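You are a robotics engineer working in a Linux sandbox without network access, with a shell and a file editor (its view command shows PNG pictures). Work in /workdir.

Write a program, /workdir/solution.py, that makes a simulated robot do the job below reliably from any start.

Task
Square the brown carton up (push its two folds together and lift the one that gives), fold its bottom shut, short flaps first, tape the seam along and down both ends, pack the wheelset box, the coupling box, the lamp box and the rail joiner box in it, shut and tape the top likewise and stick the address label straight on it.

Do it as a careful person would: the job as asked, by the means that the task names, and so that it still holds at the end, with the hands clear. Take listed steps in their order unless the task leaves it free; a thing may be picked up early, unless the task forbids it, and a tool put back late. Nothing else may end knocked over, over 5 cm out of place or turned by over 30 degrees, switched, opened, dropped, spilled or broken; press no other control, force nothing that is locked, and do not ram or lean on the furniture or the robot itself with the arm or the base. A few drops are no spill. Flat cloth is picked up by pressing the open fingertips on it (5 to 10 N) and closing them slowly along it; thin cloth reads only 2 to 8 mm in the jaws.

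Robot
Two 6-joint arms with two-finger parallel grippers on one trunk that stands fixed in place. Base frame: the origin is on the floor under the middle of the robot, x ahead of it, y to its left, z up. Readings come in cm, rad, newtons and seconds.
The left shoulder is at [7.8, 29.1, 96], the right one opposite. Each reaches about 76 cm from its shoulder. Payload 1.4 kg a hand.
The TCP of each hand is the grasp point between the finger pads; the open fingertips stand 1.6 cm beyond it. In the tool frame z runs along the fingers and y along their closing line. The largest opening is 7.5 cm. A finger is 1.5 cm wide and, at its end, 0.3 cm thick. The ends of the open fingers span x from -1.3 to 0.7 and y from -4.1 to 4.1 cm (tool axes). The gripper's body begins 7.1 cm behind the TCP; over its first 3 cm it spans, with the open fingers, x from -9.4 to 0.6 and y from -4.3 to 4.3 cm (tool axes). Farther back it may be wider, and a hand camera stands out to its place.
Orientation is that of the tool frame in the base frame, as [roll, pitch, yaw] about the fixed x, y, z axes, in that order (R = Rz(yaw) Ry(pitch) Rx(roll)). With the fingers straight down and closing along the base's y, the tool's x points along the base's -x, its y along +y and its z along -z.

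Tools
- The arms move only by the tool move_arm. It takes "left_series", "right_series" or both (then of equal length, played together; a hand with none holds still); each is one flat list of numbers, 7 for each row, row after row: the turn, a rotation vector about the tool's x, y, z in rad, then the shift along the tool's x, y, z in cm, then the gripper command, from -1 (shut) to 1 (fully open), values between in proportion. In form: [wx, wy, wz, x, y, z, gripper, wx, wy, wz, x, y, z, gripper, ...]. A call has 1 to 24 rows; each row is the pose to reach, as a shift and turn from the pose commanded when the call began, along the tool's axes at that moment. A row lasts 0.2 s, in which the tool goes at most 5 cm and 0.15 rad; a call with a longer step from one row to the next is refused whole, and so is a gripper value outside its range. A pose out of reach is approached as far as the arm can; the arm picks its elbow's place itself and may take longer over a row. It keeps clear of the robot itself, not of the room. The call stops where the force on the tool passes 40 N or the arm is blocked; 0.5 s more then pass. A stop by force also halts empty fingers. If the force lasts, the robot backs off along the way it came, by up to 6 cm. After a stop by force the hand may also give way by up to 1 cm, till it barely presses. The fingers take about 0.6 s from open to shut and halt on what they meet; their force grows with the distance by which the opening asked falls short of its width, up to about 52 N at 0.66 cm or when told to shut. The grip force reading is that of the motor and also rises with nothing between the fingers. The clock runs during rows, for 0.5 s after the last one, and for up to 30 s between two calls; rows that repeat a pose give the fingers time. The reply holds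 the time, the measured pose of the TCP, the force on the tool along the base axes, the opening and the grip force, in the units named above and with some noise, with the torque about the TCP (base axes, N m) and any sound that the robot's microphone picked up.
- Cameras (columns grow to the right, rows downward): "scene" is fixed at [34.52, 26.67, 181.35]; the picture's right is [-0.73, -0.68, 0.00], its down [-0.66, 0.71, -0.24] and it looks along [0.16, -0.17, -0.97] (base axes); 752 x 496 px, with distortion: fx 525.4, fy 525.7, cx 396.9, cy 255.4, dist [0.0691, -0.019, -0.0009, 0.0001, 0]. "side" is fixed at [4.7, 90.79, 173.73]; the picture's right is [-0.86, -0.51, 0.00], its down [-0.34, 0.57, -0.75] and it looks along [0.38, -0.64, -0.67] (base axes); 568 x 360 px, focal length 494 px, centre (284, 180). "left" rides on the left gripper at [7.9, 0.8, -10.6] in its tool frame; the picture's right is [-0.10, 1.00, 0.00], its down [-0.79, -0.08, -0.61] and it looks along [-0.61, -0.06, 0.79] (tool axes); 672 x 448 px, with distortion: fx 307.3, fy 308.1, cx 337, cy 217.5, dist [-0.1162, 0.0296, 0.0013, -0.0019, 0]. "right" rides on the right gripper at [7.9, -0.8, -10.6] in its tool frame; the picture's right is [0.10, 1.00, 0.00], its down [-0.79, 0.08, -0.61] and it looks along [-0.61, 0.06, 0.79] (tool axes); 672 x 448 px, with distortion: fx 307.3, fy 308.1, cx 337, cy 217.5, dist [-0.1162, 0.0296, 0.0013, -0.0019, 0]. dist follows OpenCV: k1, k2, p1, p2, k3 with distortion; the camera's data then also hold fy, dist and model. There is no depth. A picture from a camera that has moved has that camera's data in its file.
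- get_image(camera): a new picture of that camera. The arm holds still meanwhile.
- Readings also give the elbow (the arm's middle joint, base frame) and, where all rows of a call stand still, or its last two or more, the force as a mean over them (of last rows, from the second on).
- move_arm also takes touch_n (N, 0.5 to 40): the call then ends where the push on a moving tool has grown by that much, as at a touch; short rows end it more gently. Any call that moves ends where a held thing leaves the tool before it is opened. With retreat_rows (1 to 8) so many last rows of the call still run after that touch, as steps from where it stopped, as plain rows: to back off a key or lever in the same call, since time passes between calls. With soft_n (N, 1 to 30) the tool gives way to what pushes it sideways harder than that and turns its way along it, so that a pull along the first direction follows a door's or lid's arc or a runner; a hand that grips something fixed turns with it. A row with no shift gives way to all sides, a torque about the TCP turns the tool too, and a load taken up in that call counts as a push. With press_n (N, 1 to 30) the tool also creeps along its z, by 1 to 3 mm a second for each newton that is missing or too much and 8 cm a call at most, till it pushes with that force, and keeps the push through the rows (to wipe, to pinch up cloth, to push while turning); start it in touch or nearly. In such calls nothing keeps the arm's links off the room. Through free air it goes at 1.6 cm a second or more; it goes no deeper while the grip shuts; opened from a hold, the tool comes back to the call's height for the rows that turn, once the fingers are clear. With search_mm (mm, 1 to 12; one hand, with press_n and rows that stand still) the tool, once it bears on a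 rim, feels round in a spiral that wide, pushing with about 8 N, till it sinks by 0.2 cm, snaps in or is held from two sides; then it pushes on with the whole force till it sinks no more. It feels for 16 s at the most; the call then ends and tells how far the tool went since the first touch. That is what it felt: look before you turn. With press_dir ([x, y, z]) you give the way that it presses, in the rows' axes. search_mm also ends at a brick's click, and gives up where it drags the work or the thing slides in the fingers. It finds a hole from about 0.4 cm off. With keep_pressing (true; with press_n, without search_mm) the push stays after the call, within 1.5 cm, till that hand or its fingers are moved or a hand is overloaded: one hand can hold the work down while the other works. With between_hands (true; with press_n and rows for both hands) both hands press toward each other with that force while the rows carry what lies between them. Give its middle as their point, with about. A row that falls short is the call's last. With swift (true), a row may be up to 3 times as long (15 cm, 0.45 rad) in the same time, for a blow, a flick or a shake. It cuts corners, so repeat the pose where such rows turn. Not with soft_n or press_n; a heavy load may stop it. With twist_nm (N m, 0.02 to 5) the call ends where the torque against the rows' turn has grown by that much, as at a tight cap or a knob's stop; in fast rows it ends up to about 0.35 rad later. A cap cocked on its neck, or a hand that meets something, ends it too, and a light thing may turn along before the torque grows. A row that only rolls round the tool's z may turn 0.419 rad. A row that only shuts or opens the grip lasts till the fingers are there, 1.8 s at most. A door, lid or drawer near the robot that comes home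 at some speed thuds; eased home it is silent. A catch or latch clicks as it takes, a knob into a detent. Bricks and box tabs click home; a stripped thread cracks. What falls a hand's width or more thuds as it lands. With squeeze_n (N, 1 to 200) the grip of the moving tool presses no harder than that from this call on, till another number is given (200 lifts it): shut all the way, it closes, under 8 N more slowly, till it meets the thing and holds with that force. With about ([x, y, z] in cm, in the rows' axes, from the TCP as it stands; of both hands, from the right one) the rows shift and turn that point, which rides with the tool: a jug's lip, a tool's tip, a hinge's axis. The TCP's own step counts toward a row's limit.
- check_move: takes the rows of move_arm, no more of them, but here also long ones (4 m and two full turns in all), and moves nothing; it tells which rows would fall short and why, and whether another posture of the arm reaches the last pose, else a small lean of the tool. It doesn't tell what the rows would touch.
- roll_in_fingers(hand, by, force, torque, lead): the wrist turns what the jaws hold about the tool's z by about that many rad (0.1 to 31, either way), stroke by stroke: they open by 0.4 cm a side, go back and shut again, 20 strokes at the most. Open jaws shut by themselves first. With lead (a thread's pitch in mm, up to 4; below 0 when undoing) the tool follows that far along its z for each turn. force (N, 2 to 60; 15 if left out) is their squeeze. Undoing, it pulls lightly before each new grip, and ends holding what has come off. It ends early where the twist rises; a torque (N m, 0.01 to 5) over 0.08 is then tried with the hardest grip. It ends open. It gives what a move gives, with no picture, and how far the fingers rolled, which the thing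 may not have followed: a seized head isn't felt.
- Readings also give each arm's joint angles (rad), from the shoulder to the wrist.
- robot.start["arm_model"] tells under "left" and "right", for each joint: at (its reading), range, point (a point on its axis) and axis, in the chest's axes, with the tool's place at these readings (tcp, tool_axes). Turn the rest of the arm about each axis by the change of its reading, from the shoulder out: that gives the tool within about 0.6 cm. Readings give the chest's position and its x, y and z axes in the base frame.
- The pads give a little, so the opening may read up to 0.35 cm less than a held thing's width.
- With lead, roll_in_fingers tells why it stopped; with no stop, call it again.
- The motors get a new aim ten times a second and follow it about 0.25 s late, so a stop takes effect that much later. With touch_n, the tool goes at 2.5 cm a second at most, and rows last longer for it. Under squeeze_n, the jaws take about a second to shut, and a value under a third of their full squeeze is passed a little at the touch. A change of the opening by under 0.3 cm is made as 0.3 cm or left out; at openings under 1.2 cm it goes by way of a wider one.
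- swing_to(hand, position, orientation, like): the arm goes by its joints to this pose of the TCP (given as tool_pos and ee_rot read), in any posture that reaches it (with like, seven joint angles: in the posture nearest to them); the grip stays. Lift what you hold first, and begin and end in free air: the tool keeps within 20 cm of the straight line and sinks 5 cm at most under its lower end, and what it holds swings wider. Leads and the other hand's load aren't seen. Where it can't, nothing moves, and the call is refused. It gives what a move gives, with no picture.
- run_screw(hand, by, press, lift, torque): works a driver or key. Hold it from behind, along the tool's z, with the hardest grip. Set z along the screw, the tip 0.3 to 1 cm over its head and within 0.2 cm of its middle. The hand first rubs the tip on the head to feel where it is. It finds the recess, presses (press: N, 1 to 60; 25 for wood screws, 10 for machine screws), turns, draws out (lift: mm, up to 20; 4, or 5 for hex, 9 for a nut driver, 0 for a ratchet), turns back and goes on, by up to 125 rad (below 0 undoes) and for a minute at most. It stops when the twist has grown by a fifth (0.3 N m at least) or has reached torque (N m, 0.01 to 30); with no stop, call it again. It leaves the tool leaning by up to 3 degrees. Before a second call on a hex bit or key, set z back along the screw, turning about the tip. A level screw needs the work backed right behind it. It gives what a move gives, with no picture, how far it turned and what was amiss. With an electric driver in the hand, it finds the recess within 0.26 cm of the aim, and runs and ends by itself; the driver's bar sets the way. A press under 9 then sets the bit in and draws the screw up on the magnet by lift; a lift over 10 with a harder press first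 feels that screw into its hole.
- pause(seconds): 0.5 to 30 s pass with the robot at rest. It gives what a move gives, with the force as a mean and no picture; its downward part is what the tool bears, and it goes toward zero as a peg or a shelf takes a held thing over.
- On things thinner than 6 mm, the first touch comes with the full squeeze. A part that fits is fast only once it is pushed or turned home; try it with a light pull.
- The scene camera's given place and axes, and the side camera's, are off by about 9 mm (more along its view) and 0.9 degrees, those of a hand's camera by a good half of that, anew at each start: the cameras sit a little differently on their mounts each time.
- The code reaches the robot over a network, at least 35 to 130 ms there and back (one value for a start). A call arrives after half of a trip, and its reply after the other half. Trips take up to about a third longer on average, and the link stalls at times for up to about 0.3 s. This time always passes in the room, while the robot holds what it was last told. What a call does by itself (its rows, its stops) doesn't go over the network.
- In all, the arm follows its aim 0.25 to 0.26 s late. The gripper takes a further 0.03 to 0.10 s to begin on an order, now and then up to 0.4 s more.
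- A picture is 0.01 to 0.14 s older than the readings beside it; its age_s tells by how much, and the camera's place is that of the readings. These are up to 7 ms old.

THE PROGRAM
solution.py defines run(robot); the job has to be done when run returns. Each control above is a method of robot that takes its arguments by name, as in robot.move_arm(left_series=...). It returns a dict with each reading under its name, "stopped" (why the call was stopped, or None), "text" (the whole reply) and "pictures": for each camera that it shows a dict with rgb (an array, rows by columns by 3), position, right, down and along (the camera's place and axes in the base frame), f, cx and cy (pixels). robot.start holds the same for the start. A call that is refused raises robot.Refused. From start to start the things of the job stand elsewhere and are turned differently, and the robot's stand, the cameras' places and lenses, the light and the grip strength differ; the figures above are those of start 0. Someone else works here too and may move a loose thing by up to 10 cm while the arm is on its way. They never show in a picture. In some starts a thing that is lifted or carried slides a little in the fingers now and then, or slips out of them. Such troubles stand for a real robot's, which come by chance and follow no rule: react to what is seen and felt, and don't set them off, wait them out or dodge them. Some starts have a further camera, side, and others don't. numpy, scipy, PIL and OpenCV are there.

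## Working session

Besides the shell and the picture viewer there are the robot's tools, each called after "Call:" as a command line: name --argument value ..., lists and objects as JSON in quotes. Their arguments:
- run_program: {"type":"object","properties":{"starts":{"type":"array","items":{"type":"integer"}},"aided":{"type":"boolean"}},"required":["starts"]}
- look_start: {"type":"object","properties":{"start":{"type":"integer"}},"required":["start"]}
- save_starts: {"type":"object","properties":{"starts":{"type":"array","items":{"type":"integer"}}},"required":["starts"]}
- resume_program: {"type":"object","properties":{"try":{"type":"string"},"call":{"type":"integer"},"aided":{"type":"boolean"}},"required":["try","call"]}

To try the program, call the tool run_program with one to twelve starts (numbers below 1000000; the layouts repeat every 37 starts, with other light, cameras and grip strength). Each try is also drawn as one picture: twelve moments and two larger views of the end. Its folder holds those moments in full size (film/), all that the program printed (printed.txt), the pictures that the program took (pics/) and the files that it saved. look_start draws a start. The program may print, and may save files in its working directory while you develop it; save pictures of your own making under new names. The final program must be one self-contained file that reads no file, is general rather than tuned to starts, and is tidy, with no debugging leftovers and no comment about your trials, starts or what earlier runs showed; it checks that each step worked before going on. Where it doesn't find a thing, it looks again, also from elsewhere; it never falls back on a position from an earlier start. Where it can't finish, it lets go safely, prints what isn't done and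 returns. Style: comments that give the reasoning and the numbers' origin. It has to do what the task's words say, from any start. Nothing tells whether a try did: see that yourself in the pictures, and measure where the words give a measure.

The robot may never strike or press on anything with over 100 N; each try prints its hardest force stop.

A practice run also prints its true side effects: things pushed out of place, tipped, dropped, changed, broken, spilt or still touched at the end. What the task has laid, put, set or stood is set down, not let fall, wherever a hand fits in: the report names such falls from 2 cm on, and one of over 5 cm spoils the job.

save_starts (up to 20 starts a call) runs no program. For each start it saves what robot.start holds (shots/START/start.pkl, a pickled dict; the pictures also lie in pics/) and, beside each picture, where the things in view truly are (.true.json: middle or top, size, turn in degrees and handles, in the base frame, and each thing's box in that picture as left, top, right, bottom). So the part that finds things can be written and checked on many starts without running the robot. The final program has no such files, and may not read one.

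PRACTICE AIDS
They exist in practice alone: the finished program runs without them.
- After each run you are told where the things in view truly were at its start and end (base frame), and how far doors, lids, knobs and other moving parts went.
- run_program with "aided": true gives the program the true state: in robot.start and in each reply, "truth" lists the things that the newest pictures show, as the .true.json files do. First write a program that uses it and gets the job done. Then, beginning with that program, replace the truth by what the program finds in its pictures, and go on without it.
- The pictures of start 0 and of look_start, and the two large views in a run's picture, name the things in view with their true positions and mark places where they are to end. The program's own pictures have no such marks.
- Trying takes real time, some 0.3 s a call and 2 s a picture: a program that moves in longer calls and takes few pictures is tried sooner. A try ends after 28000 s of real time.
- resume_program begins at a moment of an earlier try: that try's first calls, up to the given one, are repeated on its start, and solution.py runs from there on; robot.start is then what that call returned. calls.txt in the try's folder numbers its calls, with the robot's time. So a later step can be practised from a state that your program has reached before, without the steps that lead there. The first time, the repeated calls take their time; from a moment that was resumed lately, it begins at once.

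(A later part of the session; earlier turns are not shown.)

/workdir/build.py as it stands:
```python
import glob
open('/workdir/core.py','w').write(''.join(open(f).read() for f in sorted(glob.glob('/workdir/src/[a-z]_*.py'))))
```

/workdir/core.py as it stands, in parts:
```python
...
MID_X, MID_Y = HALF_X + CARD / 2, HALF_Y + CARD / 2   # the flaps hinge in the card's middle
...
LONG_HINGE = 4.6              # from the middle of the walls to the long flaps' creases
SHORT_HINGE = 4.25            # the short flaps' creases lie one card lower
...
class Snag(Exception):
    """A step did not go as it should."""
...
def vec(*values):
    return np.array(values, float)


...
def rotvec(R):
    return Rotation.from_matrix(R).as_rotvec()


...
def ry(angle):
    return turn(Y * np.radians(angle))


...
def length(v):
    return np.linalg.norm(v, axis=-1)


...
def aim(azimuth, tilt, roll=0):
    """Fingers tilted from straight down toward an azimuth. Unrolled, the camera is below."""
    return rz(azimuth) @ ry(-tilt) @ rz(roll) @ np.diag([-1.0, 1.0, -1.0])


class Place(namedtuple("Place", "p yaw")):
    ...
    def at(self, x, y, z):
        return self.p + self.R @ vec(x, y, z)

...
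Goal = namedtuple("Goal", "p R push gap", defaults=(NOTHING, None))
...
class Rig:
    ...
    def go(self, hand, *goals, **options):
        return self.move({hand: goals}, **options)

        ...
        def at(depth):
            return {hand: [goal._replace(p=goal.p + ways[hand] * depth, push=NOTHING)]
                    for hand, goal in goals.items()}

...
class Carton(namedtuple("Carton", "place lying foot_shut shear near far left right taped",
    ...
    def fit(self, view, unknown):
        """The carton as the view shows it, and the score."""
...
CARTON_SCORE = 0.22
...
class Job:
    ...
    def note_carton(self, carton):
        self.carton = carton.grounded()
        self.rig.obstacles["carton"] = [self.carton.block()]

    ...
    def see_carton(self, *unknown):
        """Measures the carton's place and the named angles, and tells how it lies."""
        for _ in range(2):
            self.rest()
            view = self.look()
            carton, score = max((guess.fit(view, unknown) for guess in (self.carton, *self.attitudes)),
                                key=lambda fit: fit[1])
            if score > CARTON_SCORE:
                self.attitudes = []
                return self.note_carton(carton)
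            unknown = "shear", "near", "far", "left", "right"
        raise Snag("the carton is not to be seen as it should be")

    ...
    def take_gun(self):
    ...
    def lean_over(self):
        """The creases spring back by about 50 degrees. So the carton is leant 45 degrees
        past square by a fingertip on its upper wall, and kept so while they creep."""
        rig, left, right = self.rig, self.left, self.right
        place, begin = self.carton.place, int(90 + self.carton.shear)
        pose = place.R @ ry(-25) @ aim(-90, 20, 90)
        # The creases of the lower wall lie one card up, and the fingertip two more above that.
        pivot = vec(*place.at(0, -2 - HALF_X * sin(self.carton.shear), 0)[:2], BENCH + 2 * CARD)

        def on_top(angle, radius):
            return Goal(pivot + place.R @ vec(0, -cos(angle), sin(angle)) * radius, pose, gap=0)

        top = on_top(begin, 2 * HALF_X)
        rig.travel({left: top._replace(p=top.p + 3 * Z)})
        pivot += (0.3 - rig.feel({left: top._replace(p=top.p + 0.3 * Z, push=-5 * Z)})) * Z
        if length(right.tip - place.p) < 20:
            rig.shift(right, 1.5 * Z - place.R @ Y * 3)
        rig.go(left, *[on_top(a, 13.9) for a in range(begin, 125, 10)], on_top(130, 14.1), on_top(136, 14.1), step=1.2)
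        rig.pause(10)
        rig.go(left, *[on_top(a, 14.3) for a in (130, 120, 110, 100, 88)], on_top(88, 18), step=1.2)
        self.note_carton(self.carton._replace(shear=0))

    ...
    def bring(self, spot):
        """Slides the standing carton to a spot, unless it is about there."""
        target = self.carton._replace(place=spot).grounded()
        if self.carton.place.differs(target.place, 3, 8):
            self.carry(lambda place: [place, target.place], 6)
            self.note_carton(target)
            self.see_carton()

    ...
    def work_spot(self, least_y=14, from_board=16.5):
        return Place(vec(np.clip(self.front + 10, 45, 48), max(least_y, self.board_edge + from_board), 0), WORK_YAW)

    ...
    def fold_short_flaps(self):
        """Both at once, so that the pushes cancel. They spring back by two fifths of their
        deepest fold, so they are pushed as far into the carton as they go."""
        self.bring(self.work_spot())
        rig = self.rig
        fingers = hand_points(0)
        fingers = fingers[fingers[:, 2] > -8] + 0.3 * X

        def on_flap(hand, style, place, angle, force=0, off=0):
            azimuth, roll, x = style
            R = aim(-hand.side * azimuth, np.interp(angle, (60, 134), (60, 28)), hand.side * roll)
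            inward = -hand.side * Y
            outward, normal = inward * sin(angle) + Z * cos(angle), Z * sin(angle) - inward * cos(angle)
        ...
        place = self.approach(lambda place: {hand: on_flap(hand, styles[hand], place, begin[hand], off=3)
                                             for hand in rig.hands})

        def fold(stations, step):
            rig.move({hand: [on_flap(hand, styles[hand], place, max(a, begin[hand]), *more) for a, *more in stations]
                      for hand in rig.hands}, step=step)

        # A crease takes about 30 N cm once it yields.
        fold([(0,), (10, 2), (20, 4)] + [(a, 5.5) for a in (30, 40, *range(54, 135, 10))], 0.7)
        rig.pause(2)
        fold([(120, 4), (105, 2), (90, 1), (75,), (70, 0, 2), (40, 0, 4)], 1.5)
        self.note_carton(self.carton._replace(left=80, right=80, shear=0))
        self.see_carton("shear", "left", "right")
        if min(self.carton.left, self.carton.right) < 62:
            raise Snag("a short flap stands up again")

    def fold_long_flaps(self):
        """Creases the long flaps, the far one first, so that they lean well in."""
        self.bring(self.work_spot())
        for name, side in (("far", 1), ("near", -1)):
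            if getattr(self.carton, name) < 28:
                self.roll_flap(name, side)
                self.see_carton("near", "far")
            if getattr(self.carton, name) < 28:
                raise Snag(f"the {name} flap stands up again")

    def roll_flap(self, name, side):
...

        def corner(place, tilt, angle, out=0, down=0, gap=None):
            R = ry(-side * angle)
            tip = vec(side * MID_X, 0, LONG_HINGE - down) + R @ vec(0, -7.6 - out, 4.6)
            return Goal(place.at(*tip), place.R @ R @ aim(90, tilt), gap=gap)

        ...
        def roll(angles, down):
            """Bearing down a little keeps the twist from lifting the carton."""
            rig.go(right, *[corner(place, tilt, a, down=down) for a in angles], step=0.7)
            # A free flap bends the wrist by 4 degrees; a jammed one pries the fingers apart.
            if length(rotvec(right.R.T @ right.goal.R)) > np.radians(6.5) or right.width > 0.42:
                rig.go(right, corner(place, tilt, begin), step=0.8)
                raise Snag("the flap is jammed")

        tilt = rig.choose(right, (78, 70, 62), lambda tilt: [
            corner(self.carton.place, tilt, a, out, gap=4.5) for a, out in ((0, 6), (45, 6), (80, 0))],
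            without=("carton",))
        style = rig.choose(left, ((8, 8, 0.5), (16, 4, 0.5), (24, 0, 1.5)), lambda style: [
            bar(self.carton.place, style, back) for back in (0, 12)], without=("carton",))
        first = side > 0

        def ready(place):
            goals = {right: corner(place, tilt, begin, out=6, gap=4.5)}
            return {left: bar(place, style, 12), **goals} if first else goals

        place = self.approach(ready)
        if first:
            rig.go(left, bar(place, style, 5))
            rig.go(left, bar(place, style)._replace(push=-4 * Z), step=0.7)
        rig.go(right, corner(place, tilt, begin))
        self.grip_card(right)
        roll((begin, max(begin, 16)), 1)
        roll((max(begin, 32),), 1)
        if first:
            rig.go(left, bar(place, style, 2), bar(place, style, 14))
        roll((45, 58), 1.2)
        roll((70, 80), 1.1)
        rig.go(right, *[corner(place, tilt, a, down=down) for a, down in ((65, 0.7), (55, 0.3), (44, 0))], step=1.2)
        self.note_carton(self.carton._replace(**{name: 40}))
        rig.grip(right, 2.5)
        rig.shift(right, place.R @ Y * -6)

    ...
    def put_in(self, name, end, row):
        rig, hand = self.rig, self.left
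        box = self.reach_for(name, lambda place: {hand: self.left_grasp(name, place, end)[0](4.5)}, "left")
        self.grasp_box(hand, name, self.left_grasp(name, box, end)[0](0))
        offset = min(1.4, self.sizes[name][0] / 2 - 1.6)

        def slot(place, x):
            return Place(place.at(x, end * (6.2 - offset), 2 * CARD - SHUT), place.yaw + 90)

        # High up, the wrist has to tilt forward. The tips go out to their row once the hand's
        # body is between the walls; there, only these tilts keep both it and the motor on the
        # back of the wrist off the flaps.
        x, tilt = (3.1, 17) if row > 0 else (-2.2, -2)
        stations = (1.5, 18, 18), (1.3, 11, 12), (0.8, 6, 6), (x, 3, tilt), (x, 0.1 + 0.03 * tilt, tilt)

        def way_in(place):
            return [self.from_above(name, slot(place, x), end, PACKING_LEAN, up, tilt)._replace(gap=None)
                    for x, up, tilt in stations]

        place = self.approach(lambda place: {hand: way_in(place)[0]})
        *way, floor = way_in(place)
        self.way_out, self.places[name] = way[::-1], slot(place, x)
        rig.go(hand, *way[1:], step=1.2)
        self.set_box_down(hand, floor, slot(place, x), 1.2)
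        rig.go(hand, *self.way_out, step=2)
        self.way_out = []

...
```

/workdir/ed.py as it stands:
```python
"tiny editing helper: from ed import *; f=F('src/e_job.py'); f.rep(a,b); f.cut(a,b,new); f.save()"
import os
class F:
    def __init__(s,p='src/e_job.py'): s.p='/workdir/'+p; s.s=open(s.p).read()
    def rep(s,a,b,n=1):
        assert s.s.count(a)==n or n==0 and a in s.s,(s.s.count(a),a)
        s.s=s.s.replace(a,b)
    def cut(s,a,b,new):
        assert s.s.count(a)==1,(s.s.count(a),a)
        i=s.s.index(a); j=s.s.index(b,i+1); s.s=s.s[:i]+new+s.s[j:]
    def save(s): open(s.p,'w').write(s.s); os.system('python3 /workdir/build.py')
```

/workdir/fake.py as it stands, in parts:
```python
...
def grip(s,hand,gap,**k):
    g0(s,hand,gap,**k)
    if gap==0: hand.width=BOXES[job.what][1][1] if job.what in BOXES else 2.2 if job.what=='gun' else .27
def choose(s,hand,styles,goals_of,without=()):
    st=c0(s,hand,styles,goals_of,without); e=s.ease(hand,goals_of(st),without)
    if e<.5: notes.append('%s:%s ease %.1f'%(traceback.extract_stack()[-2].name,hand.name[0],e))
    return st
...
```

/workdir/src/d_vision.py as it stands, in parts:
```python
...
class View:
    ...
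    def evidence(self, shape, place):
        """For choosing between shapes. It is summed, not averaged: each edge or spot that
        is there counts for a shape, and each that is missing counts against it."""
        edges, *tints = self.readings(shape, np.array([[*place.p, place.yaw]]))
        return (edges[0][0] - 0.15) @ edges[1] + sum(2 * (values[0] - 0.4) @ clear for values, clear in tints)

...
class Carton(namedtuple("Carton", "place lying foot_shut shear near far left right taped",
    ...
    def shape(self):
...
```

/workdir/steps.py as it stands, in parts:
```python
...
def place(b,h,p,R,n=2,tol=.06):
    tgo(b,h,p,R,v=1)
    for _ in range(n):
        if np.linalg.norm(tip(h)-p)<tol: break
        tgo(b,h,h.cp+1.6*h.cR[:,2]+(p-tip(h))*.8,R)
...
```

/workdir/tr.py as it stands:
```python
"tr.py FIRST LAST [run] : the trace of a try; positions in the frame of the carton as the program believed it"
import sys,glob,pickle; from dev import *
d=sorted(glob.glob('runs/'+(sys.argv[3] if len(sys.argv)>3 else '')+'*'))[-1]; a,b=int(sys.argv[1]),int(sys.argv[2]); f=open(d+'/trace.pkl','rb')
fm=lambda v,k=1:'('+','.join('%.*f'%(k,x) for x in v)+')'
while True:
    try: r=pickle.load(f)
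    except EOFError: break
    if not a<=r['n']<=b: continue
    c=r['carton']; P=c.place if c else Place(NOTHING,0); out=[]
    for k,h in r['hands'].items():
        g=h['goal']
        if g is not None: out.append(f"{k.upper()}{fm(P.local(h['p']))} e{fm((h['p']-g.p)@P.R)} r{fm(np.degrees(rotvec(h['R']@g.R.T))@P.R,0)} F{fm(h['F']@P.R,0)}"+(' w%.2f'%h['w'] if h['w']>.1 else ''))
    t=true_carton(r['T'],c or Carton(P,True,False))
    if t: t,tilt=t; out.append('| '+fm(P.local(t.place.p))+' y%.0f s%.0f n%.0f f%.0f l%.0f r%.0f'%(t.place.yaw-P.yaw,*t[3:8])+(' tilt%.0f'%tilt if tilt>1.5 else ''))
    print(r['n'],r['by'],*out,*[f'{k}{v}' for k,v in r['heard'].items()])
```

```bash
cd /workdir; python3 tr.py 446 482 075 | cut -c1-200; grep -n "" runs/075_start31/printed.txt | sed -n '20,60p' | cut -c1-200
```

```text
447 travel:509 L(0.6,-1.6,13.5) e(0.1,0.2,0.1) r(0,-0,0) F(-1,1,-1) | (0.2,0.0,-0.1) y0 s-0 n1 f-0 l74 r80
448 travel:509 R(7.5,-13.9,9.2) e(0.1,-0.3,0.0) r(-0,0,-0) F(-1,-1,-0) w4.48 | (0.2,0.0,-0.1) y0 s-0 n1 f-0 l74 r80
450 roll_flap:1637 L(0.7,-3.6,7.9) e(0.2,0.3,0.1) r(0,-0,0) F(1,2,0) | (0.2,0.0,-0.1) y0 s-0 n1 f-0 l74 r80
451 roll_flap:1638 L(0.7,-4.7,3.3) e(0.2,0.7,-0.6) r(2,0,0) F(1,1,4) | (0.2,0.0,-0.1) y0 s-0 n1 f-0 l122 r105
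452 roll_flap:1639 R(7.5,-7.7,9.4) e(0.0,-0.1,0.2) r(0,0,0) F(-1,-2,0) w4.48 | (0.2,0.0,-0.1) y0 s-0 n1 f-0 l122 r105
453 grip_card:1532 R(7.3,-7.8,9.2) e(-0.1,-0.2,0.0) r(0,-0,1) F(-0,-3,-0) w0.27 | (0.1,0.2,-0.1) y-1 s-0 n1 f-2 l120 r106
454 roll:1618 R(6.3,-7.4,9.0) e(0.2,0.2,1.0) r(2,0,0) F(-2,-5,11) w0.27 | (0.2,0.5,-0.1) y-1 s-0 n1 f13 l119 r106
455 roll:1618 R(5.2,-7.3,8.8) e(0.2,0.3,1.3) r(2,-1,1) F(0,-4,6) w0.27 | (0.2,0.6,-0.1) y-1 s-0 n1 f30 l119 r107
456 roll_flap:1644 L(0.7,-1.1,15.1) e(0.2,0.1,0.0) r(-0,-0,0) F(-2,-1,-1) | (0.2,0.6,-0.1) y-1 s-0 n1 f30 l83 r85
457 roll:1618 R(3.8,-7.4,7.6) e(0.3,0.2,1.7) r(3,-2,0) F(-1,-1,6) w0.27 | (0.3,0.7,0.1) y-2 s-0 n1 f58 l87 r88
458 roll:1618 R(2.8,-7.3,7.5) e(-0.1,0.3,3.2) r(8,1,1) F(-2,-5,12) w0.27 | (0.4,1.5,1.6) y-2 s-0 n-12 f72 l88 r89 tilt8
459 roll:1621 R(7.8,-7.3,9.9) e(0.4,0.3,0.7) r(1,-2,1) F(-1,0,0) w0.25 | (0.6,0.7,0.3) y-2 s-0 n0 f-0 l74 r80 tilt2
460 clear_hands:1014 R(7.6,-7.5,9.6) e(-0.2,-0.2,-0.3) r(-1,1,-0) F(-1,-1,0) w1.77 | (0.8,0.6,-0.1) y-1 s-0 n0 f9 l74 r80
461 clear_hands:1024 R(7.6,-7.6,15.2) e(-0.2,-0.3,-0.7) r(-1,2,-0) F(-0,0,-1) w1.75 | (0.9,0.5,-0.1) y0 s-0 n0 f12 l74 r80
462 travel:509 L(-29.6,32.5,15.2) e(-0.1,0.0,-0.0) r(0,0,-0) F(1,2,0) | (0.9,0.5,-0.1) y0 s-0 n0 f12 l74 r80
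463 travel:509 R(9.5,-70.2,16.0) e(-0.9,-0.1,0.8) r(-1,2,-1) F(2,-1,1) w1.75 | (0.8,0.5,-0.0) y-0 s-0 n0 fnan l74 rnan
465 travel:509 L(0.3,-1.7,13.3) e(-0.2,0.1,-0.1) r(0,0,-0) F(-1,-1,-0) | (0.1,0.1,-0.1) y-0 s-0 n0 f12 l74 r80
466 travel:509 R(6.1,-14.3,8.6) e(-0.3,-0.7,-0.5) r(-1,2,-1) F(-1,-0,-0) w4.45 | (0.1,0.1,-0.1) y-0 s-0 n0 f12 l74 r80
468 roll_flap:1637 L(0.4,-3.6,7.8) e(-0.1,0.3,-0.0) r(0,0,-0) F(0,0,-0) | (0.1,0.1,-0.0) y-0 s-0 n0 f12 l74 r80
469 roll_flap:1638 L(0.3,-4.8,3.1) e(-0.2,0.6,-0.7) r(2,1,0) F(-1,0,3) | (0.1,0.1,-0.1) y-0 s-0 n0 f15 l122 r106
470 roll_flap:1639 R(6.0,-8.2,8.5) e(-0.4,-0.6,-0.6) r(-1,2,-0) F(-1,-1,-0) w4.45 | (0.1,0.1,-0.1) y-0 s-0 n0 f15 l122 r106
471 grip_card:1532 R(6.2,-8.1,8.6) e(-0.2,-0.5,-0.5) r(-1,1,-0) F(-0,-4,1) w0.25 | (-0.1,0.3,-0.0) y-2 s-0 n0 f10 l120 r107
472 roll:1618 R(6.1,-8.0,8.4) e(-0.1,-0.4,0.3) r(0,1,-0) F(-2,-5,10) w0.27 | (-0.1,0.4,-0.0) y-2 s-0 n0 f13 l120 r107
473 roll:1618 R(5.2,-7.7,8.2) e(0.2,-0.1,0.7) r(1,-0,-1) F(2,-1,4) w0.27 | (-0.0,0.6,-0.1) y-2 s-0 n0 f30 l119 r108
474 roll_flap:1644 L(0.4,-1.2,15.0) e(-0.1,0.0,-0.0) r(-0,-0,-0) F(-2,-1,-0) | (-0.0,0.6,-0.1) y-2 s-0 n0 f30 l83 r85
475 roll:1618 R(3.8,-7.9,7.2) e(0.3,-0.3,1.4) r(2,-1,-2) F(1,-1,5) w0.27 | (0.1,0.5,0.1) y-2 s-0 n0 f57 l87 r88
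476 roll:1618 R(2.9,-8.1,6.5) e(-0.0,-0.5,2.2) r(5,1,-2) F(0,-7,12) w0.27 | (-0.3,0.5,0.6) y-2 s-0 n-5 f75 l89 r89 tilt3
477 roll_flap:1647 R(4.2,-7.8,8.0) e(-0.1,-0.2,0.1) r(0,1,-1) F(-0,-2,1) w0.27 | (-0.5,0.6,-0.1) y-2 s-0 n-1 f41 l85 r86
478 roll_flap:1649 R(4.1,-7.9,7.6) e(-0.2,-0.3,-0.3) r(-1,1,-1) F(-0,-1,-0) w2.45 | (-0.5,0.6,-0.0) y-2 s-0 n-1 f37 l85 r86
479 roll_flap:1650 R(3.8,-14.1,7.3) e(-0.4,-0.5,-0.6) r(-1,2,-1) F(0,2,-0) w2.45 | (-0.5,0.6,-0.1) y-2 s-0 n-1 f37 l85 r86
480 travel:509 L(-30.1,31.9,15.4) e(-0.1,-0.2,0.2) r(-0,0,0) F(1,1,-0) | (-0.5,0.6,-0.0) y-2 s-0 n-1 f37 lnan r86
481 travel:509 R(8.6,-70.9,15.9) e(-0.9,-0.4,0.6) r(-1,2,-1) F(1,-1,1) w2.45 | (-0.5,0.6,-0.0) y-2 s-0 n-1 fnan l85 rnan
20:[11] call 384 t777 pack the rail joiner box
21:    rail joiner box [39.7 -0.9] 36 err [-0.2 -0.1]
22:   !! 409 ['the left forearm leant on something, up to 5 N']
23:   !! 410 ['the left forearm leant on something, up to 8 N']
24:    rail joiner box [42.2 20.3] 67 err [-0.  -0.1]
25:    419 true [45.9 24.8 84.7] -20 s-0 n1 f-0 l0 r0 tilt 0 | err [-0.1 -0.2] 0
26:[12] call 420 t847 fold the short flaps of the top
27:    435 true [44.8 14.2 84.7] -21 s-0 n1 fnan l0 rnan tilt 0 | err [-0.2 -0.1] -0
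28:    445 true [44.8 14.  84.7] -21 s-0 n1 fnan l74 rnan tilt 0 | err [-0.1  0. ] -0 s+0 l-0 r+nan
29:[13] call 446 t910 fold the long flaps of the top
30:Once more, since the flap is jammed.
31:    464 true [45.6 14.3 84.7] -21 s-0 n0 fnan l74 rnan tilt 0 | err [-0.1 -0. ] 0 s+0 n+3 f+nan l+0 r+nan
32:    482 true [45.2 15.  84.7] -23 s-0 n-1 fnan l85 rnan tilt 0 | err [-0.  -0.1] 1 n+94 f+nan
33:[14] call 483 t1000 tape the top
34:   !! 497 ['stopped in row 4 (right hand): the held thing left the tool; the commanded pose is now the measured one']
35:Once more, since a move was stopped: stopped in row 4 (right hand): the held thing left the tool;.
36:    506 true [44.8  9.9 84.7] -17 s-0 n-1 fnan l81 rnan tilt 0 | err [-0.2  0.1] -0 s+0 n+1 f+nan l+2 r+nan
37:    522 true [45.1 13.3 84.7] -21 s-0 n-1 fnan l81 rnan tilt 0 | err [-0.1 -0. ] 0
38:Once more, since nothing was felt where it should be.
39:    552 true [ 38.9 -56.   99.2] -144 s-1 n-1 f9 l74 r134 tilt 14 | err [-6.5 59.8] 143 s+1 n+61 f+81 l-67 r-41
40:   !! 554 ['stopped in row 19 (right hand): the arm was blocked; the commanded pose is now the measured one']
41:Once more, since a move was stopped: stopped in row 19 (right hand): the arm was blocked; the com.
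42:    558 true [ 51.3 -19.8  87.6] -107 s-2 n-1 f19 l74 r95 tilt 90 | err [-9.3 19.5] 88 s+2 n-5 f+51 l-67 r-62
43:Once more, since nothing was felt where it should be.
44:    574 true [ 42.3 -20.1  87.6] -92 s2 n18 f-1 l73 r91 tilt 90 | err [ 0.1 20.6] 70 s-2 n-24 f+17 l-66 r-58
45:FAILED at call 585 Snag('nothing was felt where it should be') ['attempt:1001']
46:true [ 41.5 -10.7  87.4] -70 s0 n17 f-1 l72 r88 91.01299998543689
47:end call 592 t 1228.8 real 675 s
```

```bash
cd /workdir; cat > e1.py <<'E'
from ed import *
f=F()
f.cut("        def corner(place, tilt, angle, out=0, down=0, gap=None):","        tilt = rig.choose(right, (78, 70, 62)",'''        def corner(place, tilt, angle, out=0, force=0, gap=None):
            R = ry(-side * angle)
            tip = vec(side * MID_X, 0, LONG_HINGE) + R @ vec(0, -8 - out, 5.2)
            return Goal(place.at(*tip), place.R @ R @ aim(90, tilt), -force * Z, gap)

        def bar(place, style, back=0):
            # Leaning, the fingers' slanted backs lie level across the gap, on both short flaps.
            lean, azimuth, x = style
            R = place.R @ ry(-lean) @ aim(azimuth - 90, 41, 180)
            return Goal(place.at(x, -5.4, SHORT_HINGE - 0.4) + back * (0.8 * Z + 0.3 * place.R @ Y), R, gap=0)

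        def roll(*angles):
            """The crease's 35 N cm would tip the carton, if the hand didn't bear down."""
            rig.go(right, *[corner(place, tilt, max(a, begin), force=5) for a in angles], step=0.7)

        def ease_in(angle):
            # A free flap bends the wrist by 4 degrees; a jammed one pries the fingers apart.
            roll(angle)
            if length(rotvec(right.R.T @ right.goal.R)) > np.radians(7) or right.width > 0.42:
                rig.go(right, corner(place, tilt, begin), step=0.8)
                raise Snag("the flap is jammed")

''')
f.cut("        roll((begin, max(begin, 16)), 1)","        rig.grip(right, 2.5)",'''        roll(begin)
        ease_in(16)
        ease_in(32)
        if first:
            rig.go(left, bar(place, style, 2), bar(place, style, 14))
        self.note_carton(self.carton._replace(**{name: 42}))
        roll(45, 58, 70, 82)
        rig.go(right, *[corner(place, tilt, a, force=force) for a, force in ((68, 3), (56, 1), (45, 0))], step=1.2)
''')
f.rep('''        """Creases the long flaps, the far one first, so that they lean well in."""
        self.bring(self.work_spot())
''','''        """Creases the long flaps, the far one first, so that they lean well in."""
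        if min(self.carton.left, self.carton.right) < 62:
            self.fold_short_flaps()
        self.bring(self.work_spot())
''')
f.rep('''        self.bring(self.work_spot())
        self.take_gun()''','''        self.fold_long_flaps()
        self.take_gun()''')
f.rep("(3.1, 17) if row > 0 else (-2.2, -2)","(3.1, 17) if row > 0 else (-2.2, 1)")
f.rep('''            carton, score = max((guess.fit(view, unknown) for guess in (self.carton, *self.attitudes)),
                                key=lambda fit: fit[1])
            if score > CARTON_SCORE:''','''            carton, score = max((guess.fit(view, unknown) for guess in (self.carton, *self.attitudes)),
                                key=lambda fit: view.evidence(fit[0].shape(), fit[0].place))
            if score > CARTON_SCORE * (2 if carton.shape().spots else 1):''')
f.rep('''        fold([(0,), (10, 2), (20, 4)]''','''        self.note_carton(self.carton._replace(left=80, right=80))
        fold([(0,), (10, 2), (20, 4)]''')
f.rep("self.note_carton(self.carton._replace(left=80, right=80, shear=0))","self.note_carton(self.carton._replace(shear=0))")
f.save()
E
python3 e1.py; timeout 200 python3 fake.py 31 | tail -5
```

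```text
31 calls 337 rows 3492 30s carry:l ease 0.4
```

Call:
resume_program --try "075_start31" --call 446 --aided true

```text
start 31: the program ran to its end; ended at 1227 s after 139 calls; force stops 0; side effects: none; picture: runs/076_start31/film.png
truly, at the start (base frame, cm): brown carton middle [48.0, 20.5, 80.2], turned -90.0 degrees; wheelset box middle [45.0, -12.7, 83.1], turned 0.0 degrees; brown carton inside top [44.0, 20.5, 87.6], turned -90.0 degrees; coupling box middle [44.9, -22.1, 82.6], turned 2.0 degrees; lamp box middle [55.3, -12.7, 82.8], turned -2.0 degrees; rail joiner box middle [55.0, -22.1, 82.7], turned -2.0 degrees; address label middle [67.0, -17.5, 88.9], turned -90.0 degrees; spares board middle [56.0, -17.5, 80.7], turned -90.0 degrees; brown carton back bottom flap middle [39.7, 6.0, 81.1], turned to 0.0 degrees (shut 90.0, open 0.0); brown carton right bottom flap middle [40.1, 2.7, 80.4], turned to -0.0 degrees (shut 90.0, open 0.0); brown carton front bottom flap middle [39.7, 20.5, 80.2], turned to 0.0 degrees (shut 90.0, open 0.0); brown carton left bottom flap middle [40.1, 23.8, 80.8], turned to 0.0 degrees (shut 90.0, open 0.0); brown carton back wall middle [48.0, 6.0, 81.1], turned to 178.0 degrees (shut 90.0, open 0.0); label feeder middle [69.6, -17.5, 85.1], turned -90.0 degrees; brown carton right wall middle [48.0, 2.7, 80.4], turned to 2.0 degrees (shut 90.0, open 0.0); brown carton left wall middle [48.0, 23.8, 80.8], turned to 2.0 degrees (shut 90.0, open 0.0)
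truly, at the end (base frame, cm): brown carton middle [52.8, 10.9, 84.7], turned -113.0 degrees; wheelset box middle [51.6, 17.0, 82.4], turned 68.0 degrees; brown carton inside top [46.0, 13.8, 80.8], turned -113.0 degrees; coupling box middle [47.0, 7.6, 81.9], turned 66.0 degrees; lamp box middle [46.4, 18.4, 82.1], turned 73.0 degrees; rail joiner box middle [42.0, 9.7, 82.0], turned 67.0 degrees; address label middle [43.4, 14.5, 89.5], turned -24.0 degrees; red tape gun middle [50.7, 42.7, 82.9], turned 0.0 degrees; brown carton left wall middle [50.3, 23.7, 84.7], turned to 90.5 degrees (shut 90.0, open 0.0); brown carton left top flap middle [48.8, 20.3, 88.9], turned to 89.9 degrees (shut 90.0, open 0.0); brown carton back wall middle [39.2, 16.9, 84.7], turned to 89.5 degrees (shut 90.0, open 0.0); brown carton back top flap middle [42.6, 15.4, 89.3], turned to 90.2 degrees (shut 90.0, open 0.0); brown carton left bottom flap middle [48.8, 20.3, 80.5], turned to 89.7 degrees (shut 90.0, open 0.0)
truly, parts that move: brown carton back bottom flap turns from 90 (shut) to 0 (open) degrees: 0 at the start, 0 to 90.1 on the way, 90 at the end; brown carton right bottom flap turns from 90 (shut) to 0 (open) degrees: -0 at the start, -0 to 89.8 on the way, 89.7 at the end; brown carton front bottom flap turns from 90 (shut) to 0 (open) degrees: 0 at the start, 0 to 90.1 on the way, 90 at the end; brown carton left bottom flap turns from 90 (shut) to 0 (open) degrees: 0 at the start, 0 to 89.8 on the way, 89.7 at the end; brown carton back wall turns from 90 (shut) to 0 (open) degrees: 178 at the start, 89.5 to 178 on the way, 89.5 at the end; brown carton right wall turns from 90 (shut) to 0 (open) degrees: 2 at the start, 2 to 90.5 on the way, 90.5 at the end;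 brown carton left wall turns from 90 (shut) to 0 (open) degrees: 2 at the start, 2 to 90.5 on the way, 90.5 at the end; brown carton left top flap turns from 90 (shut) to 0 (open) degrees: 0.1 at the start, 0.1 to 129.9 on the way, 89.9 at the end
[13] call 446 t910 fold the long flaps of the top
    464 true [45.  14.4 84.7] -23 s-0 n-0 fnan l85 rnan tilt 0 | err [ 0.  -0.1] 0 n-2 f+nan
    477 true [46.2 14.  84.7] -25 s-0 n40 fnan l86 rnan tilt 0 | err [-0.  -0.1] 1 n-0 f+nan
[14] call 478 t985 tape the top
    545 true [45.9 13.9 84.7] -24 s-0 n90 fnan l90 rnan tilt 0 | err [-0.1 -0.1] -0
[15] call 546 t1119 put the tape gun back
[16] call 554 t1134 stick the label on
end call 585 t 1226.5 real 359 s
```

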